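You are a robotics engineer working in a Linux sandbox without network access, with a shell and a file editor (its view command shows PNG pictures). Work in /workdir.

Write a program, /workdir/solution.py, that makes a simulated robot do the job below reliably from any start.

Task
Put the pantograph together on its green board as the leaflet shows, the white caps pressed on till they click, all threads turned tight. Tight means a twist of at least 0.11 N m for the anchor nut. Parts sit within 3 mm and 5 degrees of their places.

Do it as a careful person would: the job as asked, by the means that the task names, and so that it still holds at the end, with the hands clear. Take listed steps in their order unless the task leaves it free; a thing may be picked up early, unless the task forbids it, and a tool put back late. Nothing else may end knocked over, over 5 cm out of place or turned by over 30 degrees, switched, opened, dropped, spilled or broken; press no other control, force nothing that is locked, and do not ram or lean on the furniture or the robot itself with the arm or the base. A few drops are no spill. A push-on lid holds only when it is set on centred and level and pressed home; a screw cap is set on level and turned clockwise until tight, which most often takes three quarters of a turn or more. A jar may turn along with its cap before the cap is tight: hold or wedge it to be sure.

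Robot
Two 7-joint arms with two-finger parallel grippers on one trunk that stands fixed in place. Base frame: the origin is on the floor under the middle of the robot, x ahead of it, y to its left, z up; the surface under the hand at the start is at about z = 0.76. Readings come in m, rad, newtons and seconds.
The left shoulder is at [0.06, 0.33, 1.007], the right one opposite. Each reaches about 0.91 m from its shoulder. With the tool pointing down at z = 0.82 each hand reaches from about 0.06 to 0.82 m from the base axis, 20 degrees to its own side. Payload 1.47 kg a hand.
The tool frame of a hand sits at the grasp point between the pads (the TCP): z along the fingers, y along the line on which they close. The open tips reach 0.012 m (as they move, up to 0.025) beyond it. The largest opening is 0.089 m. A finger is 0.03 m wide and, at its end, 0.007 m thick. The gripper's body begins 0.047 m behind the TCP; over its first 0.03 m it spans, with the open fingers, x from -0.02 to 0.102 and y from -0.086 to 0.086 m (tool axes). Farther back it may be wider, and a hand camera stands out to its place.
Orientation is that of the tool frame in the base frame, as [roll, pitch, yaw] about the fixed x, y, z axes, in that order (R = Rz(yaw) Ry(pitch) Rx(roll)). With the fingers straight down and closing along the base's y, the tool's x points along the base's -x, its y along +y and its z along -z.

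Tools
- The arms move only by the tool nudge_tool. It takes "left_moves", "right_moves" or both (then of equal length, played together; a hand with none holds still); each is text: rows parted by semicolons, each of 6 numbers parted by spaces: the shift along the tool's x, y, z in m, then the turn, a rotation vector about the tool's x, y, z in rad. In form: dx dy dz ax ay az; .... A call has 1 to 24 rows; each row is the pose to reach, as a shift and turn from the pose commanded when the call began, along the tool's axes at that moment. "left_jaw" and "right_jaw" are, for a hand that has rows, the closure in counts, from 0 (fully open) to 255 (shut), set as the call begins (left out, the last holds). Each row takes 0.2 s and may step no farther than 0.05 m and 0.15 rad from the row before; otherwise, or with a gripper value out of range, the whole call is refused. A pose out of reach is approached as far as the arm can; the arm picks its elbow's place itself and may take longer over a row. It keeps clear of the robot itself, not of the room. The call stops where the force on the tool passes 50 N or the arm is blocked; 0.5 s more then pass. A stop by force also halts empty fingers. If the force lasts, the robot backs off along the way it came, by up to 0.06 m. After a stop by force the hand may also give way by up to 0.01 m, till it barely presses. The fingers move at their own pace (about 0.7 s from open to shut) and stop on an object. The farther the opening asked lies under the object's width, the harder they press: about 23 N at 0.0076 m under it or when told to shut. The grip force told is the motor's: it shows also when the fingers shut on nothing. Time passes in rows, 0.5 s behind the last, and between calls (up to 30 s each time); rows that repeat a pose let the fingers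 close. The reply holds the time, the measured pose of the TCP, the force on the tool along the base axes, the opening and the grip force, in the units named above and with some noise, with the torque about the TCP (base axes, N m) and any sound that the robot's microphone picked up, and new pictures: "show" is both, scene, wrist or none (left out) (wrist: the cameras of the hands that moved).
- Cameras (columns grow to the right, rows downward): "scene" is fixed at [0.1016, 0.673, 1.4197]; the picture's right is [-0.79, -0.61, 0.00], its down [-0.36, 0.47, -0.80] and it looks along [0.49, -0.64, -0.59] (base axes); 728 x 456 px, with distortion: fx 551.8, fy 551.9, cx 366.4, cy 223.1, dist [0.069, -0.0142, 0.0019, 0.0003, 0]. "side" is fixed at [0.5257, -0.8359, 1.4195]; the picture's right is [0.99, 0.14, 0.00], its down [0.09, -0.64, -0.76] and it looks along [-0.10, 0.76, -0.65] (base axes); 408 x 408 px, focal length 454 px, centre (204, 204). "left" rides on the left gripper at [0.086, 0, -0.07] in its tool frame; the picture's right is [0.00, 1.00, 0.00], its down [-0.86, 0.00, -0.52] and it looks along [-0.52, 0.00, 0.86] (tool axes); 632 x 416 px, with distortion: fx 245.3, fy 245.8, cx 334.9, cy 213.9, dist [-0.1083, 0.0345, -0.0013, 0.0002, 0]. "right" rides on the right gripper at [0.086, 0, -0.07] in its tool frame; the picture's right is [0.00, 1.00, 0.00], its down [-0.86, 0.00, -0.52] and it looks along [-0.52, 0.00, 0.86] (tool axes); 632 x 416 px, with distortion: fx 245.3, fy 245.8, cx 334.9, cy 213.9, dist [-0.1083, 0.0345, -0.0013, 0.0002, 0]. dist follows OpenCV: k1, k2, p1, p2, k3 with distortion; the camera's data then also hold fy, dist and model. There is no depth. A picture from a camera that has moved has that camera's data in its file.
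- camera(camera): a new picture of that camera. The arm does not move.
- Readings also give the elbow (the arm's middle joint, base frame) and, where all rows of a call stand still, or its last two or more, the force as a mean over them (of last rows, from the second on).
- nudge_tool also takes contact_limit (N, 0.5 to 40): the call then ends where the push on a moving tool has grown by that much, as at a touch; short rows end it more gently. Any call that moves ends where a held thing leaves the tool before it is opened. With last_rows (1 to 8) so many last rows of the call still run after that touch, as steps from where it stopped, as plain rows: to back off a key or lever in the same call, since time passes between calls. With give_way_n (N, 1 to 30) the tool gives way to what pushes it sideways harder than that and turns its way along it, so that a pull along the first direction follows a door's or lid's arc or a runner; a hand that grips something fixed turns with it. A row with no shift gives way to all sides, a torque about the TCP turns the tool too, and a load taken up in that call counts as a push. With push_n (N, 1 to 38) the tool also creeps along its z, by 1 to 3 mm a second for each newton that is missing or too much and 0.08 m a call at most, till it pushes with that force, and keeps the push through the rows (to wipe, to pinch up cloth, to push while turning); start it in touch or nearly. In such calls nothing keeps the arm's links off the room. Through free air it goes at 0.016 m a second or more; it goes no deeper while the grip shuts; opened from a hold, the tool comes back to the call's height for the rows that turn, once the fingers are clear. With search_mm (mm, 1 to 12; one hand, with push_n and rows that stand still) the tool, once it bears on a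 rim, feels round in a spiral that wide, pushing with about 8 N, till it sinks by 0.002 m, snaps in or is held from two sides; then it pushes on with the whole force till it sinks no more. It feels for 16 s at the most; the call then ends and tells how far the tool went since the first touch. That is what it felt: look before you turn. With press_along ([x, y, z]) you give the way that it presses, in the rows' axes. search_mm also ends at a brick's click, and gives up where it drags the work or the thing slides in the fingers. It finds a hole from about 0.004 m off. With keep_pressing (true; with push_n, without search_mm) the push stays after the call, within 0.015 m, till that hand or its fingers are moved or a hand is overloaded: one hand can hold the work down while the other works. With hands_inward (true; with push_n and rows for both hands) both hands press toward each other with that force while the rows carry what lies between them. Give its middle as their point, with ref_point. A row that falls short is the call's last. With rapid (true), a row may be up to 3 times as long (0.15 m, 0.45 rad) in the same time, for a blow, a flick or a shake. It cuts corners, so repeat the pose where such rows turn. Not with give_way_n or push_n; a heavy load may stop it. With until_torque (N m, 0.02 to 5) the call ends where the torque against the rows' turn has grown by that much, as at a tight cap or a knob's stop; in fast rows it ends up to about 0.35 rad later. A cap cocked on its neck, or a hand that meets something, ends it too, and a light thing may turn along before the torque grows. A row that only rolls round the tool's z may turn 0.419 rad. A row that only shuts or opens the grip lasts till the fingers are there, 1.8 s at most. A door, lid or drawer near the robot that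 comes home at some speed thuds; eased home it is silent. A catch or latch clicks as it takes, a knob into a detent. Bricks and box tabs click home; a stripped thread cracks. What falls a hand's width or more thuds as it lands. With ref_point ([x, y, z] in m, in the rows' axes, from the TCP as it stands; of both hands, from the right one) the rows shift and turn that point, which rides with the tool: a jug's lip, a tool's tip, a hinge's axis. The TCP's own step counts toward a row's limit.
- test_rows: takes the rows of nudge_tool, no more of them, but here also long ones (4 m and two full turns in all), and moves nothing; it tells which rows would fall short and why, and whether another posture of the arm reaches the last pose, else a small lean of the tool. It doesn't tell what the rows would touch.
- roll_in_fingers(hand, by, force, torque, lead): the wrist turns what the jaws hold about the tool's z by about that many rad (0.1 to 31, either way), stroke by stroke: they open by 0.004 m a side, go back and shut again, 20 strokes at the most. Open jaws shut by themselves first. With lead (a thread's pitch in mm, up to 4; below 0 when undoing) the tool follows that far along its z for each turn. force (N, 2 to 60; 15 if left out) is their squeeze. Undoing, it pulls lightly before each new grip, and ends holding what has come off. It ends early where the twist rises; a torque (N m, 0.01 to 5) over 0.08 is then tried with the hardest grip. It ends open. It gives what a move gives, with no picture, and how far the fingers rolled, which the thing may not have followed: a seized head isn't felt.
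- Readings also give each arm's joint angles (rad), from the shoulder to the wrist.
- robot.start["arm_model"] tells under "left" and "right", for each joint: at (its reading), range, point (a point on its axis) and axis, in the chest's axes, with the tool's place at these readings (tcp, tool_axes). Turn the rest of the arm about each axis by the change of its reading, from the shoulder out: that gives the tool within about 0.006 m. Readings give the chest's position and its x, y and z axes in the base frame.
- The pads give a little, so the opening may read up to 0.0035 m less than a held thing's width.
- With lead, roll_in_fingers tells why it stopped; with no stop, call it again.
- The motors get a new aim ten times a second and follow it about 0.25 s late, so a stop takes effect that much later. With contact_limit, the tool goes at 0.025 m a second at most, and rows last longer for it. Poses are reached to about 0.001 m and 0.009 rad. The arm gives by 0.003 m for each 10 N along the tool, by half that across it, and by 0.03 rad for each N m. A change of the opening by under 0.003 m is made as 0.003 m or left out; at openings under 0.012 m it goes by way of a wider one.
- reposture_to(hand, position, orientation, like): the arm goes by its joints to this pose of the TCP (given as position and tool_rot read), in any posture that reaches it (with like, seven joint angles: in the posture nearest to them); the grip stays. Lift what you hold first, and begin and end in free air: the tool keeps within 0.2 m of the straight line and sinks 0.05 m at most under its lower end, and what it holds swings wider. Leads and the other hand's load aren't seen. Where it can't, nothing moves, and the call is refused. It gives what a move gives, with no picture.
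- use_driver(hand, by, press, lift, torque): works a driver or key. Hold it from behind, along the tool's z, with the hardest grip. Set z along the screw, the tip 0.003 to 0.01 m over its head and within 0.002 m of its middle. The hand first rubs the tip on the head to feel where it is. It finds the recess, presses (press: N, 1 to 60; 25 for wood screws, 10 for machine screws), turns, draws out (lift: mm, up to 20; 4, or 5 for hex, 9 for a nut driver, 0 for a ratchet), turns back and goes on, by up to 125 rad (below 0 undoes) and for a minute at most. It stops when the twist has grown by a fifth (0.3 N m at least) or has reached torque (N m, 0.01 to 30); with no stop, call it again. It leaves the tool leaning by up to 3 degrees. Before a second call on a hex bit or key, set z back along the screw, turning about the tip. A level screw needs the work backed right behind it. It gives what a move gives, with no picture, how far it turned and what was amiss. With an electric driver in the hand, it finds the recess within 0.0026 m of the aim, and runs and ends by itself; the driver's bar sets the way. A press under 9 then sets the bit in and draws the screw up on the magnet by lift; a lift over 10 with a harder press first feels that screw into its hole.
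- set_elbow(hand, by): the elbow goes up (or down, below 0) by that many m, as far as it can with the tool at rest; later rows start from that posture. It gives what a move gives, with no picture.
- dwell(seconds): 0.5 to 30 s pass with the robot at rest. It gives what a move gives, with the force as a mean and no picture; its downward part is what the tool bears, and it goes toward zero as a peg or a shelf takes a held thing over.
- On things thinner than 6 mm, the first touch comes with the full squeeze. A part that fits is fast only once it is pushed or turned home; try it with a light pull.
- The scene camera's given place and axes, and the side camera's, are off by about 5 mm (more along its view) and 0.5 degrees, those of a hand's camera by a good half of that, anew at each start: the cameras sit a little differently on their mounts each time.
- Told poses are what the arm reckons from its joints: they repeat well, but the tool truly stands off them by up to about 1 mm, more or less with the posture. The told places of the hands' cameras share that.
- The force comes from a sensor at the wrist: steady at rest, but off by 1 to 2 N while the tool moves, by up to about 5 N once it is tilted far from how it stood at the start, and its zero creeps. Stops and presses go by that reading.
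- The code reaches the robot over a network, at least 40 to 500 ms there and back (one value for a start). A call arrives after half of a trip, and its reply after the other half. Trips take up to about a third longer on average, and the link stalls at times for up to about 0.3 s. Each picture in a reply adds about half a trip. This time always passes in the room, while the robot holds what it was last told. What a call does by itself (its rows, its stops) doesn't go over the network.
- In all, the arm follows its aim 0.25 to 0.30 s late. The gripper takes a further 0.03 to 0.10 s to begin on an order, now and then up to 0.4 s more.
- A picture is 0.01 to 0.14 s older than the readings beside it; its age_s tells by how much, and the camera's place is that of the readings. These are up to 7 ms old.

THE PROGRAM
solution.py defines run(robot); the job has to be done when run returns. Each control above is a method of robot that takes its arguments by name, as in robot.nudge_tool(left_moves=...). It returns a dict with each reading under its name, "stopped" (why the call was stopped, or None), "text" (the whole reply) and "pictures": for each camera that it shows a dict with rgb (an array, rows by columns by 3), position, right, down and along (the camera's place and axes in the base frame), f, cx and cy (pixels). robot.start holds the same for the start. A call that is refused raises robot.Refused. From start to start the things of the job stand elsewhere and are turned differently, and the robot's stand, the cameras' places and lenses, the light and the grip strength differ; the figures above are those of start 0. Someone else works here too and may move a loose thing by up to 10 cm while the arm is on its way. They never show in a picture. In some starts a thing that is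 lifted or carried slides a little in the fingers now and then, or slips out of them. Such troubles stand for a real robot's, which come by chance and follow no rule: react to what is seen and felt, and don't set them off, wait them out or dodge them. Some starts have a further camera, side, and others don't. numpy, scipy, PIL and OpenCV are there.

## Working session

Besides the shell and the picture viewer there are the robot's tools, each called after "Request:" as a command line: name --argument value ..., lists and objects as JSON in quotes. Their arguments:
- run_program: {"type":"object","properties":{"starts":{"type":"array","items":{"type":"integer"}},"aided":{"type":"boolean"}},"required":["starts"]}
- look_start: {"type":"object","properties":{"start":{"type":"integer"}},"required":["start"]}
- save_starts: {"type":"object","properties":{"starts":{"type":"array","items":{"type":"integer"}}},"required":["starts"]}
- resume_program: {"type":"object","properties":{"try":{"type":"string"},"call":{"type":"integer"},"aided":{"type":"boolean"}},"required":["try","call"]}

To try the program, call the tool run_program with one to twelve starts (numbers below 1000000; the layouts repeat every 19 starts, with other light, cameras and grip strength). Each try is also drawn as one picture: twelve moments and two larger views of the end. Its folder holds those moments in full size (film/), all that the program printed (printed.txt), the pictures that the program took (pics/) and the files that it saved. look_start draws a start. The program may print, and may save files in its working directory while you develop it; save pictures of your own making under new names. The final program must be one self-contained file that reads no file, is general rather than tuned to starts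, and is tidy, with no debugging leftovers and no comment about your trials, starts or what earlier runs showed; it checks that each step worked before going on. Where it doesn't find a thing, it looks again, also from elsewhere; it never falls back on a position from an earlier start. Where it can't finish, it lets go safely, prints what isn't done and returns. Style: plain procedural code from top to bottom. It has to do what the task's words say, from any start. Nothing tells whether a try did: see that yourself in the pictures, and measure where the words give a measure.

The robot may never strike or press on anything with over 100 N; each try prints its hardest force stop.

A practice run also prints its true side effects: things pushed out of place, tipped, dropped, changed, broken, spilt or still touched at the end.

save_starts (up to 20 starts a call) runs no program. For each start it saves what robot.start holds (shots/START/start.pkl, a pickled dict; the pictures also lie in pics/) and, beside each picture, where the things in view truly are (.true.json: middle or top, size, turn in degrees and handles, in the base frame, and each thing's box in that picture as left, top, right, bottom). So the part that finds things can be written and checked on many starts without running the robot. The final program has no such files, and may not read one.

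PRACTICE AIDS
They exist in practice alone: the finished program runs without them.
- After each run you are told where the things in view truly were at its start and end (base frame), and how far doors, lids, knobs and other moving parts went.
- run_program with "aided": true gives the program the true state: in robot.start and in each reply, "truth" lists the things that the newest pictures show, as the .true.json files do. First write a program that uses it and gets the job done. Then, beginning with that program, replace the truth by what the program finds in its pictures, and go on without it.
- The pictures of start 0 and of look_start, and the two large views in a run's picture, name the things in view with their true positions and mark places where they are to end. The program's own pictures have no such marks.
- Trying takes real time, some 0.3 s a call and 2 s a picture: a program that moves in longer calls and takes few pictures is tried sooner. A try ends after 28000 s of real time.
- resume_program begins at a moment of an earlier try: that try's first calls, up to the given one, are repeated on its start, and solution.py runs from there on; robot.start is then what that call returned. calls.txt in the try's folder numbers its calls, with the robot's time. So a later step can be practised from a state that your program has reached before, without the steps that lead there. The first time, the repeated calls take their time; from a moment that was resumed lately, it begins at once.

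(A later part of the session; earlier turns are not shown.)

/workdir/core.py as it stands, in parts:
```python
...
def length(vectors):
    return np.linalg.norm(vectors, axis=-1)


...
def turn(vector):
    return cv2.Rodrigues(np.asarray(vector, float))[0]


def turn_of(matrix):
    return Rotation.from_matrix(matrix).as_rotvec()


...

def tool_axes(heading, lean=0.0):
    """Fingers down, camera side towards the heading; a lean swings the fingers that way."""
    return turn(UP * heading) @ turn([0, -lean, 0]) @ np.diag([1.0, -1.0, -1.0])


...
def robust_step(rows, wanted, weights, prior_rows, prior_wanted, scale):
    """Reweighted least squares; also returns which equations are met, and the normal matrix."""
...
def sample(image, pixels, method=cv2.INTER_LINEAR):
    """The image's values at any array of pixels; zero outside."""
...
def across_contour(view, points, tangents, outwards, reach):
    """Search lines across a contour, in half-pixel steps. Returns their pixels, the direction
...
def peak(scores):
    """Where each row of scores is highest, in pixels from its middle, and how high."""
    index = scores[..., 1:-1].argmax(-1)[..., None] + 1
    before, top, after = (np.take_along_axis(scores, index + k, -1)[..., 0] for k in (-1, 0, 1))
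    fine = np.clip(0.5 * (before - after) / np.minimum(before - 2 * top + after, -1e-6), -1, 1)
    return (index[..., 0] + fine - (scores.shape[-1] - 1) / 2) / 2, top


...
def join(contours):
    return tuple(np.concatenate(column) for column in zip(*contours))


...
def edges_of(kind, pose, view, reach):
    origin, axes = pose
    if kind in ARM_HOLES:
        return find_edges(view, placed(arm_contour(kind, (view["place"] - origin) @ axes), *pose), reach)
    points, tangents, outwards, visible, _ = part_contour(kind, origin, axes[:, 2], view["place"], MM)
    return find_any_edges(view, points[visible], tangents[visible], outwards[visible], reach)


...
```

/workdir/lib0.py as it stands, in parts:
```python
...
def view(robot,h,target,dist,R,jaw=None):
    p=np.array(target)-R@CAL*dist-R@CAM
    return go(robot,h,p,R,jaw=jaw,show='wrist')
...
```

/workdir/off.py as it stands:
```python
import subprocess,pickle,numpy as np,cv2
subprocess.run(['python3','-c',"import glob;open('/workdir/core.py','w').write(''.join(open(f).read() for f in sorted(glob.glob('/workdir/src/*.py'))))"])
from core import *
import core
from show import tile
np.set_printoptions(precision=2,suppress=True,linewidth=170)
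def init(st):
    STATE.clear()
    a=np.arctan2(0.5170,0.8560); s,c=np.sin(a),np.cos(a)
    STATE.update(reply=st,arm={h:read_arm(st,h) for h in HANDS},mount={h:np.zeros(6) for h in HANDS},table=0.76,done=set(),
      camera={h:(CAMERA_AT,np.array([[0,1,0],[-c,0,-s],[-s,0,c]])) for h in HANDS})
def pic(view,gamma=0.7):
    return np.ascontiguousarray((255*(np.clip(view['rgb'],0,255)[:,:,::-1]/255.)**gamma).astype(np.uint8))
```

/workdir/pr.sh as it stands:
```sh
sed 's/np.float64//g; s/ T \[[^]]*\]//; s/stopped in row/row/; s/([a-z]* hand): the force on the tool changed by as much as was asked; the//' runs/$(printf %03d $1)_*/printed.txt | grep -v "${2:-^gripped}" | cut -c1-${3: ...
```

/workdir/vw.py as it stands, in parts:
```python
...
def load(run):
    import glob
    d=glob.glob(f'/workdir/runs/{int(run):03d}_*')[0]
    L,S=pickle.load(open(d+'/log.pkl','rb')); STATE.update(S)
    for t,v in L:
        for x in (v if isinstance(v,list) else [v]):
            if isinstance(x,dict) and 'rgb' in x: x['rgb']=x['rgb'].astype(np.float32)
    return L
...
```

View /workdir/v/a.png

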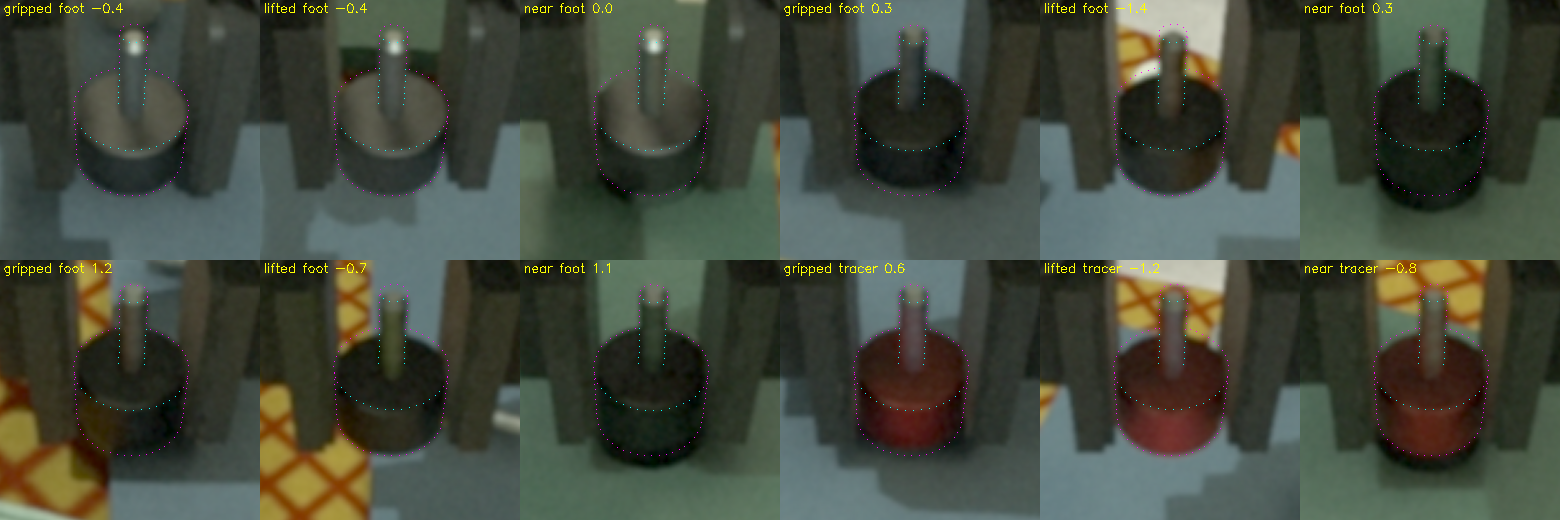

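```bash
cd /workdir && cat > t.py <<'E'
from vw import *
L=load(13); L11=load(11); load(13)
def mk(G):
  def fae(view, points, tangents, outwards, reach):
    lines, normals, size, in_sight = across_contour(view, points, tangents, outwards, reach + 1)
    values = np.maximum(sample(view["rgb"], lines, cv2.INTER_CUBIC),1)
    steps = length(values[:, 2:] - values[:, :-2])
    lin=values**G; ls=length(lin[:,2:]-lin[:,:-2])
    away = np.linspace(-1, 1, steps.shape[1])
    summit = ls >= ndimage.maximum_filter1d(ls, 3, axis=1)
    index = (np.sqrt(steps) * summit * (1 - 0.6 * away ** 2))[:, 1:-1].argmax(1) + 1
    offset, _ = peak(ls * (np.abs(np.arange(steps.shape[1]) - index[:, None]) <= 1))
    strength=steps[np.arange(len(index)),index]
    trust = np.clip(strength / 12, 0, 1) * (strength > 3) * (np.abs(offset) < reach)
    return points[in_sight], normals[in_sight], (offset * size)[in_sight], size[in_sight], trust[in_sight]
  return fae
def fit2(kind, pose, views, spread, frame=np.eye(3), reaches=(4, 3, 2, 2),sw=0.0004,sc=0.35):
    origin, axes = pose
    prior = np.eye(7); prior[:6,:6]=np.kron(np.eye(2), frame.T); prior/=np.r_[spread,sw][:, None]
    for reach in reaches:
        points, normals, offsets, size, trust = join(edges_of(kind, (origin, axes), view, reach) for view in views)
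        drift = np.r_[origin - pose[0], turn_of(axes @ pose[1].T),0]
        step, met, _ = robust_step(np.c_[normals, np.cross(points - origin, normals),np.ones(len(size))], offsets,trust / (0.8 * size), prior, -prior @ drift, sc * reach)
        origin, axes = origin + step[:3], turn(step[3:6]) @ axes
    return (origin, axes), (met * trust).sum() / max(len(trust), 30),step[6]
for G in (1,1.6,2.2,3):
  core.find_any_edges=mk(G)
  for sw,sc in ((1e-6,0.35),(1e-6,0.7),(0.0004,0.5)):
    o=[];S=[]
    for i,(t,v) in enumerate(L):
      if t in('above tracer','above foot'):
        kind=t.split()[1]
        for k in (1,2,3,4):
            w=L[i+k][1]
            if k==1: z=(w['tool'][2]-0.773)
            pose=(w['tool']+w['tool_axes']@[0,0,z],np.eye(3))
            pose,q,s=fit2(kind,pose,[w],[.003,.001,.0001,.001,.001,.02],w['tool_axes'],sw=sw,sc=sc)
            o.append(((pose[0]-w['tool'])@w['tool_axes'])[0]*1000);S.append(s*1000)
    o=np.reshape(o,(4,4)); print(G,sw,sc,o.mean(1),o.std(1),'swell',np.mean(S).round(2))
  C={'foot':(0.445,-0.207,0.773),'tracer':(0.466,-0.323,0.773),'ring':(0.396,-0.315,0.7715),'cap':(0.392,-0.237,0.7725),'nut':(0.494,-0.207,0.7745)}
  print('   swell',[(k,round(1000*fit2(k,(np.array(c),np.eye(3)),[v for t,v in L11 if t==k],[.003,.003,.002,.001,.001,.02],sw=0.001,sc=0.5)[2],2)) for k,c in C.items()])
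E
python3 t.py | sed 's/np.float64//g'
```

```text
1 1e-06 0.35 [-0.28 -0.5   0.22 -0.62] [0.24 0.85 0.94 0.73] swell 0.0
1 1e-06 0.7 [ 0.02 -0.53  0.26 -0.56] [0.6  0.73 0.94 0.72] swell -0.0
1 0.0004 0.5 [ 0.58 -0.21  0.57 -0.36] [0.53 0.47 0.64 0.66] swell -0.16
   swell [('foot', (-0.35)), ('tracer', (-0.2)), ('ring', (-0.08)), ('cap', (-0.15)), ('nut', (-0.2))]
1.6 1e-06 0.35 [-0.27 -0.55  0.32 -0.55] [0.07 0.58 0.72 0.61] swell 0.0
1.6 1e-06 0.7 [ 0.04 -0.49  0.38 -0.49] [0.41 0.48 0.69 0.56] swell -0.0
1.6 0.0004 0.5 [ 0.66 -0.32  0.58 -0.4 ] [0.32 0.35 0.52 0.53] swell -0.12
   swell [('foot', (-0.26)), ('tracer', (-0.27)), ('ring', (-0.18)), ('cap', (-0.3)), ('nut', (-0.31))]
2.2 1e-06 0.35 [-0.22 -0.52  0.41 -0.52] [0.03 0.39 0.52 0.55] swell 0.0
2.2 1e-06 0.7 [ 0.12 -0.43  0.43 -0.47] [0.32 0.33 0.53 0.49] swell -0.0
2.2 0.0004 0.5 [ 0.83 -0.35  0.59 -0.37] [0.07 0.29 0.42 0.43] swell -0.09
   swell [('foot', (-0.16)), ('tracer', (-0.31)), ('ring', (-0.27)), ('cap', (-0.42)), ('nut', (-0.41))]
3 1e-06 0.35 [-0.09 -0.47  0.44 -0.48] [0.02 0.24 0.39 0.49] swell 0.0
3 1e-06 0.7 [ 0.22 -0.42  0.44 -0.43] [0.29 0.23 0.4  0.44] swell 0.0
3 0.0004 0.5 [ 0.61 -0.37  0.54 -0.37] [0.39 0.26 0.36 0.4 ] swell -0.02
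   swell [('foot', (-0.03)), ('tracer', (-0.35)), ('ring', (-0.32)), ('cap', (-0.56)), ('nut', (-0.52))]
```

```bash
cd /workdir && ls -la && wc -l src/*.py && cat build.py && cat src/00_head.py src/10_arm.py
```

```text
total 96768
drwxr-xr-x  8 agent agent     4096 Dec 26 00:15 .
drwxr-xr-x 22 root  root      4096 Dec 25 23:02 ..
-rw-r--r--  1 agent agent     1583 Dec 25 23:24 ba.py
-rw-r--r--  1 agent agent     3452 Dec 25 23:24 ba1.py
-rw-r--r--  1 agent agent     3130 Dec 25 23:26 ba2.py
-rw-r--r--  1 agent agent      939 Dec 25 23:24 ba_cam.pkl
-rw-r--r--  1 agent agent      939 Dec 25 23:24 ba_tool.pkl
-rw-r--r--  1 agent agent      232 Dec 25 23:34 build.py
-rw-r--r--  1 agent agent 37180556 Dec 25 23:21 cal0.pkl
-rw-r--r--  1 agent agent 61717414 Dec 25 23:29 cal19.pkl
-rw-r--r--  1 agent agent    32112 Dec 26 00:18 core.py
-rw-r--r--  1 agent agent     4679 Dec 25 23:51 dev.py
-rw-r--r--  1 agent agent     1778 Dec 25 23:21 geo.py
-rw-r--r--  1 agent agent     1168 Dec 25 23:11 kin.py
-rw-r--r--  1 agent agent      861 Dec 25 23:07 leaf.py
-rw-r--r--  1 agent agent     2063 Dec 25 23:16 lib0.py
-rw-r--r--  1 agent agent      739 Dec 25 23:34 off.py
drwxr-xr-x  2 agent agent     4096 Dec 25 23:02 pics
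-rw-r--r--  1 agent agent      304 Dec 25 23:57 pr.sh
drwxr-xr-x 20 agent agent     4096 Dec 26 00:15 runs
-rw-r--r--  1 agent agent      677 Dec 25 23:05 sheet.py
drwxr-xr-x 40 agent agent     4096 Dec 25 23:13 shots
-rw-r--r--  1 agent agent      705 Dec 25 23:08 show.py
-rw-r--r--  1 agent agent    38736 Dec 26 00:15 solution.py
drwxr-xr-x  2 agent agent     4096 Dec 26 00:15 src
drwxr-xr-x  3 agent agent     4096 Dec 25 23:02 start0
-rw-r--r--  1 agent agent     2626 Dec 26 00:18 t.py
drwxr-xr-x  2 agent agent     4096 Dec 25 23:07 v
-rw-r--r--  1 agent agent     1699 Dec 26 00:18 vw.py
-rw-r--r--  1 agent agent     1648 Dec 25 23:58 x.py
-rw-r--r--  1 agent agent     1929 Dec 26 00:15 x2.py
  116 src/00_head.py
  157 src/10_arm.py
  148 src/20_camera.py
  126 src/30_board.py
   47 src/40_setup.py
  107 src/50_parts.py
  701 total
import glob,sys
s=''.join(open(f).read() for f in sorted(glob.glob('/workdir/src/*.py')))
open('/workdir/core.py','w').write(s)
for f in sys.argv[1:]: s+='\n\n'+open(f).read()
open('/workdir/solution.py','w').write(s.rstrip()+'\n')
"""Put the pantograph together on its board, in the order of the leaflet.

Each hand first calibrates its camera on the board. Every part is then looked for,
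stood upright if need be, carried to its place, fitted by sight and touch, and checked.
Lengths are in metres and angles in radians, in the robot's base frame.
"""
import cv2
import numpy as np
from scipy import ndimage
from scipy.spatial.transform import Rotation

MM = 0.001
UP = np.array([0.0, 0.0, 1.0])
HANDS = ("left", "right")
OTHER = {"left": "right", "right": "left"}

# The board, in its own frame: the origin in the middle of its top, x towards the lettering.
BOARD_HALF = np.array([110, 160]) * MM
BOARD_THICK = 12 * MM
MAT_THICK = 6 * MM
TABLE_Z = 0.76
SPOTS = {name: np.array([x, y, 0]) * MM for name, (x, y) in {
    "anchor": (-77, 130), "left": (3, 65), "top": (83, 0),
    "right": (3, -65), "tracer": (-77, 0), "boss": (-77, -130)}.items()}
RECESSES = ("left", "top", "right", "tracer")
RECESS_RADIUS = 11.65 * MM
RECESS_DEPTH = 5 * MM
POST_RADIUS = 11.3 * MM
ANCHOR_HEIGHT = 9.5 * MM
BOSS_HEIGHT = 14.7 * MM

# The leaflet's steps in order: the part, the spots it goes on, and the height of its middle.
STEPS = {"foot left": ("foot", ["left"], 2), "foot top": ("foot", ["top"], 2),
         "foot right": ("foot", ["right"], 2), "foot tracer": ("tracer", ["tracer"], 2),
         "arm 1": ("long", ["anchor", "left", "top"], 11.5), "arm 2": ("short", ["tracer", "right"], 11.5),
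         "arm 3": ("long", ["boss", "right", "top"], 16.7), "arm 4": ("short", ["tracer", "left"], 16.7),
         "cap left": ("cap", ["left"], 25.7), "cap top": ("cap", ["top"], 25.7),
         "cap right": ("cap", ["right"], 25.7), "cap tracer": ("cap", ["tracer"], 25.7),
         "nut": ("nut", ["anchor"], 22.5), "holder": ("holder", ["boss"], 27.1), "ring": ("ring", ["boss"], 40.6)}

# The hand, in the tool frame.
CAMERA_AT = np.array([0.086, 0.0, -0.07])
FULL_OPENING = 0.0888

STATE = {}


class Setback(Exception):
    """A step did not go as planned; the text says how."""


# ---------------------------------------------------------------- geometry

def unit(vectors):
    vectors = np.asarray(vectors, float)
    return vectors / (np.linalg.norm(vectors, axis=-1, keepdims=True) + 1e-12)


def length(vectors):
    return np.linalg.norm(vectors, axis=-1)


def dot(a, b):
    return (a * b).sum(-1)


def turn(vector):
    return cv2.Rodrigues(np.asarray(vector, float))[0]


def turn_of(matrix):
    return Rotation.from_matrix(matrix).as_rotvec()


def nearest_turn(matrix):
    u, _, vt = np.linalg.svd(matrix)
    return u @ vt


def swing(a, b):
    """The shortest rotation vector that takes the direction a to b."""
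    axis = np.cross(a, b)
    return unit(axis) * np.arctan2(length(axis), a @ b)


def flat(angle):
    return np.stack([np.cos(angle), np.sin(angle), np.zeros_like(angle, float)], -1)


def bearing(vector):
    return np.arctan2(vector[1], vector[0])


def wrap(angle):
    return (angle + np.pi) % (2 * np.pi) - np.pi


def tool_axes(heading, lean=0.0):
    """Fingers down, camera side towards the heading; a lean swings the fingers that way."""
    return turn(UP * heading) @ turn([0, -lean, 0]) @ np.diag([1.0, -1.0, -1.0])


def box_corners(box):
    return np.array([[x, y, z] for x in box[0] for y in box[1] for z in box[2]])


def robust_step(rows, wanted, weights, prior_rows, prior_wanted, scale):
    """Reweighted least squares; also returns which equations are met, and the normal matrix."""
    step = np.zeros(rows.shape[1])
    for _ in range(4):
        trust = weights ** 2 / (1 + ((wanted - rows @ step) * weights / scale) ** 2)
        normal = (rows.T * trust) @ rows + prior_rows.T @ prior_rows
        step = np.linalg.solve(normal, (rows.T * trust) @ wanted + prior_rows.T @ prior_wanted)
    return step, np.abs(wanted - rows @ step) * weights < 2 * scale, normal


# ---------------------------------------------------------------- the arms

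def read_arm(start, hand):
    model = start["arm_model"][hand]
    chest = np.array(start["chest position"], float)
    axes = np.array(start["chest axes"], float)
    return {"at": np.array(model["at"]), "range": np.array(model["range"]),
            "points": np.array(model["point"]) @ axes + chest,
            "axes": unit(np.array(model["axis"]) @ axes),
            "tcp": np.array(model["tcp"]) @ axes + chest,
            "tool": nearest_turn((np.array(model["tool_axes"]) @ axes).T)}


def forward(hand, joints):
    """The tool's pose, and a point and the axis of each joint."""
    arm = STATE["arm"][hand]
    rotation, shift, points, axes = np.eye(3), np.zeros(3), [], []
    for point, axis, angle in zip(arm["points"], arm["axes"], joints - arm["at"]):
        points.append(rotation @ point + shift)
        axes.append(rotation @ axis)
        step = turn(axes[-1] * angle)
        rotation, shift = step @ rotation, step @ (shift - points[-1]) + points[-1]
    return rotation @ arm["tcp"] + shift, rotation @ arm["tool"], np.array(points), np.array(axes)


def inverse(hand, place, axes, joints):
    """Joint angles near the given ones for a pose, and by how much it is missed."""
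    for _ in range(25):
        tcp, tool, points, spins = forward(hand, joints)
        miss = np.r_[place - tcp, 0.3 * cv2.Rodrigues(axes @ tool.T)[0].ravel()]
        if length(miss) < 2e-4:
            break
        jacobian = np.r_[np.cross(spins, tcp - points).T, 0.3 * spins.T]
        step = jacobian.T @ np.linalg.solve(jacobian @ jacobian.T + 2e-4 * np.eye(6), miss)
        joints = joints + step * min(1.0, 0.5 / np.abs(step).max())
    return joints, length(miss)


def shoulder(hand):
    return STATE["arm"][hand]["points"][0]


def outward(hand, place):
    return bearing(place - shoulder(hand))


def posture(hand, place, axes):
    """The elbow-up joint angles for a pose, or None if the arm is not comfortable there."""
    arm = STATE["arm"][hand]
    heading = outward(hand, place - 0.25 * axes[:, 2])
    side = arm["axes"][0][2]
    seed = np.array([side * heading, 0.4, 0, 1.6, 0, 1.1, -side * wrap(bearing(axes[:, 0]) - heading)])
    joints, miss = inverse(hand, place, axes, seed)
    joints[6] = wrap(joints[6])
    inside = np.all((joints > arm["range"][:, 0] + 0.25) & (joints < arm["range"][:, 1] - 0.25))
    return joints if miss < MM and inside and joints[3] > 0.62 and joints[5] > 0.2 else None


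def reading(hand, name):
    return np.array(STATE["reply"][f"{hand}_{name}"], float)


def tool_pose(hand):
    return reading(hand, "position"), Rotation.from_euler("xyz", reading(hand, "tool_rot")).as_matrix()


def opening(hand):
    return float(reading(hand, "grip_width"))


def jaw_counts(width):
    widths = [0.0, 0.0076, 0.016, 0.0229, 0.0328, 0.0441, 0.0668, FULL_OPENING]
    return int(round(np.interp(width, widths, [255, 230, 210, 190, 160, 128, 64, 0])))


def tip_reach(width):
    """How far the fingertips stand beyond the TCP; they move on an arc."""
    return np.sqrt(0.055 ** 2 - (0.03547 - (FULL_OPENING - width) / 2) ** 2) - 0.03004


def forget_aim(hand, count=1):
    STATE["aim"][hand] = (*tool_pose(hand), count)


def send(hand, poses, width=None, **options):
    """One call through a list of poses. The commanded pose, which the rows start from,
    is not told, so it is kept as a running mean of where the tool lands when it is free."""
    start, frame, count = STATE["aim"][hand]
    rows = [np.r_[(place - start) @ frame, turn_of(frame.T @ axes)] for place, axes in poses]
    options[f"{hand}_moves"] = "; ".join(" ".join(f"{v:.5f}" for v in row) for row in rows)
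    if width is not None:
        options[f"{hand}_jaw"] = jaw_counts(width)
    reply = STATE["reply"] = STATE["robot"].nudge_tool(**options)
    (place, axes), (landed, landed_axes) = poses[-1], tool_pose(hand)
    off, twist = landed - place, turn_of(landed_axes @ axes.T)
    free = length(reading(hand, "wrist_force") - STATE["tare"][hand]) < 2.5
    if "push_n" in options or count == 0:
        forget_aim(hand, int(free and length(rows[-1][:3]) > 0.02))
    elif reply["stopped"]:
        forget_aim(hand)
    elif length(off) > 12 * MM or length(twist) > 0.08:
        forget_aim(hand)
        raise Setback(f"the {hand} hand fell short of a pose")
    else:
        moved, turned = free and length(rows[-1][:3]) > 3 * MM, free and length(rows[-1][3:]) > 0.03
        gain = 1 / (count + 1)
        STATE["aim"][hand] = (place + off * gain * moved, turn(twist * gain * turned) @ axes,
                              min(count + moved, 7))
    return reply


def path_to(hand, place, axes, step=0.04):
    """Poses on a straight line; the wrist rolls the way that keeps off its end stop."""
    start, frame, _ = STATE["aim"][hand]
    tip = swing(frame[:, 2], axes[:, 2])
    roll = turn_of((turn(tip) @ frame).T @ axes)[2]

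    def between(share):
        return start + (place - start) * share, turn(tip * share) @ frame @ turn(UP * roll * share)

    if length(place - start) > 0.03 or abs(roll) > 0.2:
        joints = reading(hand, "joint angles")
        for share in np.linspace(0.2, 1, 5):
            joints = inverse(hand, *between(share), joints)[0]
        _, tool, _, spins = forward(hand, joints)
        roll += (wrap(joints[6]) - joints[6]) * np.sign(spins[6] @ tool[:, 2])
    count = int(max(length(place - start) / step, np.hypot(length(tip), roll) / 0.14)) + 1
    return [between((k + 1) / count) for k in range(count)]


def move(hand, place, axes=None, width=None, settle=0, step=0.04, **options):
    """A straight move that must not meet anything, unless it is given a contact limit."""
    axes = STATE["aim"][hand][1] if axes is None else axes
    poses = path_to(hand, np.asarray(place, float), axes, step)
    poses += poses[-1:] * settle
    while True:
        batch, poses = poses[:20], poses[20:]
        reply = send(hand, batch, width, **{k: v for k, v in options.items() if k != "show" or not poses})
        if reply["stopped"] and "contact_limit" not in options:
            raise Setback(f"the {hand} hand was stopped: {reply['stopped']}")
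        if reply["stopped"] or not poses:
            return reply


def hold_still(hand, rows=2, width=None, **options):
    return send(hand, [STATE["aim"][hand][:2]] * rows, width, **options)


def tare(hand):
    """Take the force of a hand at rest in free air as its zero."""
    STATE["tare"][hand] = reading(hand, "wrist_force")


def push_felt(hand):
    return (reading(hand, "wrist_force") - STATE["tare"][hand])[2]
```

```bash
cd /workdir && cat src/20_camera.py src/30_board.py
```

```text
# ---------------------------------------------------------------- pictures

def finger_boxes(width):
    """Boxes round the fingers and their links, in the tool frame."""
    half, tip = width / 2, tip_reach(width)
    right = [((-0.015, 0.015), (half, half + 0.007), (tip - 0.04, tip)),
             ((-0.009, 0.009), (half, half + 0.012), (tip - 0.04, tip - 0.004)),
             ((-0.017, 0.017), (half - 0.002, half + 0.022), (tip - 0.065, tip - 0.033)),
             ((-0.017, 0.017), (0.012, half * 0.6 + 0.06), (-0.08, tip - 0.05))]
    return right + [(x, (-y[1], -y[0]), z) for x, y, z in right]


def make_view(picture, hand=None, width=FULL_OPENING):
    """A picture with its camera; for a hand's camera also the tool's pose and the fingers' mask."""
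    rgb = picture["rgb"].astype(np.float32)
    view = {"hand": hand, "rgb": cv2.GaussianBlur(rgb, (0, 0), 0.7),
            "focal": np.array([picture["f"], picture.get("fy", picture["f"])]),
            "centre": np.array([picture["cx"], picture["cy"]]),
            "dist": np.array(picture.get("dist", np.zeros(5)), float),
            "told": (np.array(picture["position"], float),
                     nearest_turn(np.array([picture[k] for k in ("right", "down", "along")], float))),
            "width": width}
    view["place"], view["axes"] = view["told"]
    view["clear"] = np.ones(rgb.shape[:2], np.uint8)
    if hand:
        camera_at, camera_axes = STATE["camera"][hand]
        view["tool_axes"] = view["axes"].T @ camera_axes
        view["tool"] = view["place"] - view["tool_axes"] @ camera_at
        apply_mount(view)
    return view


def apply_mount(view):
    """Correct a hand's camera by the measured error of its mount."""
    mount, (place, axes) = STATE["mount"][view["hand"]], view["told"]
    view["place"], view["axes"] = place + mount[:3] @ axes, turn(-mount[3:]) @ axes
    view["clear"] = np.ones_like(view["clear"])
    for box in finger_boxes(view["width"]) + [((-0.03, 0.025), (-0.06, 0.06), (-0.075, -0.047))]:
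        corners = box_corners(box)
        edges = np.linspace(corners[:, None], corners[None], 5).reshape(-1, 3)
        pixels, ahead = project(view, view["tool"] + edges @ view["tool_axes"].T)
        cv2.fillConvexPoly(view["clear"], cv2.convexHull(pixels[ahead].round().astype(np.int32)), 0)
    view["clear"] = cv2.erode(view["clear"], np.ones((3, 3), np.uint8))


def project(view, points):
    """Pixels of points, and which of the points lie in the lens's field."""
    local = (points - view["place"]) @ view["axes"].T
    depth = np.maximum(local[..., 2], 1e-3)
    x, y = np.clip(local[..., 0] / depth, -3, 3), np.clip(local[..., 1] / depth, -3, 3)
    k1, k2, p1, p2, k3 = view["dist"]
    r2 = x * x + y * y
    gain = 1 + r2 * (k1 + r2 * (k2 + r2 * k3))
    pixels = np.stack([x * gain + 2 * p1 * x * y + p2 * (r2 + 2 * x * x),
                       y * gain + 2 * p2 * x * y + p1 * (r2 + 2 * y * y)], -1)
    return pixels * view["focal"] + view["centre"], (local[..., 2] > 0.01) & (r2 < 4)


def sample(image, pixels, method=cv2.INTER_LINEAR):
    """The image's values at any array of pixels; zero outside."""
    count = pixels.size // 2
    grid = np.zeros((-(-max(count, 1) // 1024) * 1024, 2), np.float32)
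    grid[:count] = pixels.reshape(-1, 2)
    values = cv2.remap(image, grid.reshape(-1, 1024, 2), None, method)
    return values.reshape(-1, *image.shape[2:])[:count].reshape(*pixels.shape[:-1], *image.shape[2:])


def seen_at(view, image, points):
    """The image's values at points of the room, and which points the camera has in sight."""
    pixels, ahead = project(view, points)
    return sample(image, pixels), ahead & (sample(view["clear"], pixels, cv2.INTER_NEAREST) > 0)


def plane_grid(middle, half, z, cell):
    xs, ys = (np.arange(m - h, m + h, cell) for m, h in zip(middle[:2], np.broadcast_to(half, 2)))
    return np.stack([*np.meshgrid(xs, ys, indexing="ij"), np.full((len(xs), len(ys)), z)], -1)


def across_contour(view, points, tangents, outwards, reach):
    """Search lines across a contour, in half-pixel steps. Returns their pixels, the direction
    in the room that they follow, the size of a pixel there, and which lines are in sight."""
    normals = unit(np.cross(tangents, points - view["place"]))
    normals *= np.where(dot(normals, outwards) < 0, -1, 1)[..., None]
    pixels, ahead = project(view, points)
    step = project(view, points + normals * 0.1 * MM)[0] - pixels
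    size = 0.1 * MM / (length(step) + 1e-9)
    lines = pixels[..., None, :] + unit(step)[..., None, :] * np.arange(-reach, reach + 0.1, 0.5)[:, None]
    middle = 2 * reach
    clear = sample(view["clear"], lines[..., [middle - 4, middle, middle + 4], :], cv2.INTER_NEAREST)
    return lines, normals, size, ahead & clear.all(-1)


def peak(scores):
    """Where each row of scores is highest, in pixels from its middle, and how high."""
    index = scores[..., 1:-1].argmax(-1)[..., None] + 1
    before, top, after = (np.take_along_axis(scores, index + k, -1)[..., 0] for k in (-1, 0, 1))
    fine = np.clip(0.5 * (before - after) / np.minimum(before - 2 * top + after, -1e-6), -1, 1)
    return (index[..., 0] + fine - (scores.shape[-1] - 1) / 2) / 2, top


def find_edges(view, contour, reach):
    """Match a contour to the picture. Each of its points names the colour step it shows, from
    inside to outside. Returns points, normals, offsets along them, pixel sizes and which count."""
    points, tangents, outwards, colours = contour
    lines, normals, size, in_sight = across_contour(view, points, tangents, outwards, reach + 1)
    values = np.einsum("nkc,nc->nk", sample(view["rgb"], lines, cv2.INTER_CUBIC), colours)
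    offset, strength = peak(values[:, 2:] - values[:, :-2])
    keep = in_sight & (size < 1.6 * MM)
    found = (strength > 3) & (np.abs(offset) < reach)
    return points[keep], normals[keep], (offset * size)[keep], size[keep], found[keep]


def circle_contour(centre, radius, colour, count=28):
    out = flat(np.linspace(0, 2 * np.pi, count, endpoint=False))
    return centre + radius * out, np.cross(UP, out), out, np.tile(colour, (count, 1))


def line_contour(a, b, out, colour, count):
    points = np.linspace(a, b, count)
    return points, *(np.tile(v, (count, 1)) for v in (unit(b - a), out, colour))


def join(contours):
    return tuple(np.concatenate(column) for column in zip(*contours))


def only(contour, keep):
    return tuple(column[keep] for column in contour)


def placed(contour, origin, axes):
    points, tangents, outwards, colours = contour
    return origin + points @ axes.T, tangents @ axes.T, outwards @ axes.T, colours


def look(hand, place=None, axes=None, **options):
    """Move, come to rest, and take a picture with this hand's camera."""
    if place is None:
        reply = hold_still(hand, show="wrist", **options)
    else:
        reply = move(hand, place, axes, settle=3, show="wrist", **options)
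    return make_view(reply["pictures"][hand], hand, opening(hand))


def room_views():
    return [make_view(STATE["robot"].camera(camera=name)["pictures"][name]) for name in STATE["room cameras"]]


# ---------------------------------------------------------------- the board

BRIGHTER = np.ones(3) / np.sqrt(3)
TO_CLOTH = np.array([0.0, 0.28, -1.0])


def greenness(rgb):
    logs = np.log(rgb + 8)
    return ((logs[..., 1] - logs[..., 0] > 0.17) & (logs[..., 1] - logs[..., 2] > 0.06)
            & (logs[..., 1] - logs[..., 2] < 0.55)).astype(np.float32)


def board_point(local):
    origin, axes = STATE["board"]
    return origin + np.asarray(local) @ axes.T


def on_board(points):
    origin, axes = STATE["board"]
    return (np.asarray(points) - origin) @ axes


def local_seat(step):
    """The pose, in the board's frame, of the part that this step fits."""
    _, spots, height = STEPS[step]
    first, last = SPOTS[spots[0]], SPOTS[spots[-1]]
    return (first + last) / 2 + UP * height * MM, turn(UP * bearing(last - first))


def seat(step):
    origin, axes = local_seat(step)
    return board_point(origin), STATE["board"][1] @ axes


def board_contour(view):
    """The edges of the board, its posts, its empty recesses and its arms that face this camera."""
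    eye, done, parts = on_board(view["place"]), STATE["done"], []
    for axis in (0, 1):
        for side in (-1, 1):
            out, along = np.eye(3)[axis] * side, np.eye(3)[1 - axis] * (BOARD_HALF[1 - axis] - 3 * MM)
            middle = out * BOARD_HALF[axis] - UP * BOARD_THICK * (eye @ out > BOARD_HALF[axis])
            parts.append(line_contour(middle - along, middle + along, out, TO_CLOTH, 50))
    if "arm 1" not in done:
        parts.append(circle_contour(SPOTS["anchor"] + UP * ANCHOR_HEIGHT, POST_RADIUS, [-0.8, -0.5, 0.2]))
    if "arm 3" not in done:
        parts.append(circle_contour(SPOTS["boss"] + UP * BOSS_HEIGHT, POST_RADIUS, -BRIGHTER))
    for name in RECESSES:
        if f"foot {name}" not in done:
            rim = circle_contour(SPOTS[name], RECESS_RADIUS, BRIGHTER, 40)
            parts.append(only(rim, dot(unit(rim[0] - eye), rim[2]) > 0.12))
    for step in done:
        if STEPS[step][0] in ARM_HOLES:
            origin, axes = local_seat(step)
            edges = placed(arm_contour(STEPS[step][0], (eye - origin) @ axes), origin, axes)
            nearest = np.min([length((edges[0] - spot)[:, :2]) for spot in SPOTS.values()], 0)
            parts.append(only(edges, nearest > 13 * MM))
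    return placed(join(parts), *STATE["board"])


def spot_board(views):
    """A rough pose of the board, from the green that the views show on its plane."""
    cell, top = 4 * MM, STATE["table"] + BOARD_THICK
    grid = plane_grid([0.58, 0.0], [0.42, 0.6], top, cell)
    total, count = 0.0, 0.3
    for view in views:
        green, in_sight = seen_at(view, greenness(view["rgb"]), grid)
        total, count = total + green * in_sight, count + in_sight
    evidence = ((total - 0.4 * (count - 0.3)) / count).astype(np.float32)
    around = plane_grid([0, 0], 55.5 * cell, 0, cell) + [cell / 2, cell / 2, 0]
    best = (0.0, None, None)
    for yaw in np.arange(-np.pi / 2, np.pi / 2, 0.04):
        beyond = (np.abs(around @ turn(UP * yaw))[..., :2] - BOARD_HALF).max(-1)
        mask = np.where(beyond < 0, 1.0, -2.0 * (beyond < 0.02)).astype(np.float32)
        scores = cv2.filter2D(evidence, -1, mask / (beyond < 0).sum(), borderType=cv2.BORDER_CONSTANT)
        index = np.unravel_index(scores.argmax(), scores.shape)
        best = max(best, (scores[index], grid[index], yaw), key=lambda entry: entry[0])
    if best[0] < 0.15:
        return False
    STATE["board"] = best[1], turn(UP * best[2])
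    return True


def orient_board(views):
    """Of the two ways round, take the one with the white boss and the brass post in place."""
    origin, axes = STATE["board"]
    disc = circle_contour(np.zeros(3), 7 * MM, BRIGHTER)[0]
    scores = []
    for way in (axes, axes @ turn(UP * np.pi)):
        green = [np.zeros(1)]
        for name, height in (("anchor", ANCHOR_HEIGHT), ("boss", BOSS_HEIGHT)):
            for view in views:
                rgb, in_sight = seen_at(view, view["rgb"], origin + (SPOTS[name] + UP * height + disc) @ way.T)
                green.append(greenness(rgb)[in_sight] - 0.5)
        scores.append((np.concatenate(green).sum(), way))
    STATE["board"] = origin, min(scores, key=lambda entry: entry[0])[1]


def fit_board(views, reaches=(5, 3, 2), mount=False):
    """Refine the board's pose on its edges and, if asked, the mount of the views' camera too.
    Returns the share of edges found and how well the worst direction is pinned down."""
    hand = views[0]["hand"]
    loose = 1e-6 if not mount else 1.0
    spread = np.array([0.02, 0.02, 1e-6 if mount else 0.5 * MM, 0.0015, 0.0015, 0.1,
                       *[0.01 * loose] * 3, *[0.01 * loose] * 3])
    for reach in reaches:
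        origin, axes = STATE["board"]
        rows, wanted, weights, expected = [], [], [], 0
        for view in views:
            points, normals, offsets, size, found = find_edges(view, board_contour(view), reach)
            own = -np.c_[normals @ view["axes"].T, np.cross(points - view["place"], normals) @ view["axes"].T]
            rows.append(np.c_[normals, np.cross(points - origin, normals), own * mount][found])
            wanted.append(offsets[found])
            weights.append(1 / (0.6 * size[found]))
            expected += len(found)
        drift = np.r_[0, 0, origin[2] - STATE["table"] - BOARD_THICK, swing(UP, axes[:, 2])[:2], np.zeros(7)]
        step, met, normal = robust_step(np.concatenate(rows), np.concatenate(wanted), np.concatenate(weights),
                                        np.diag(1 / spread), -drift / spread, 0.35 * reach)
        STATE["board"] = origin + step[:3], turn(step[3:6]) @ axes
        if mount:
            STATE["mount"][hand] = STATE["mount"][hand] + step[6:]
            for view in views:
                apply_mount(view)
    doubt = np.sqrt(np.diag(np.linalg.inv(normal)))
    return met.sum() / max(expected, 60), max(doubt[0], doubt[1], 0.1 * doubt[5])
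```

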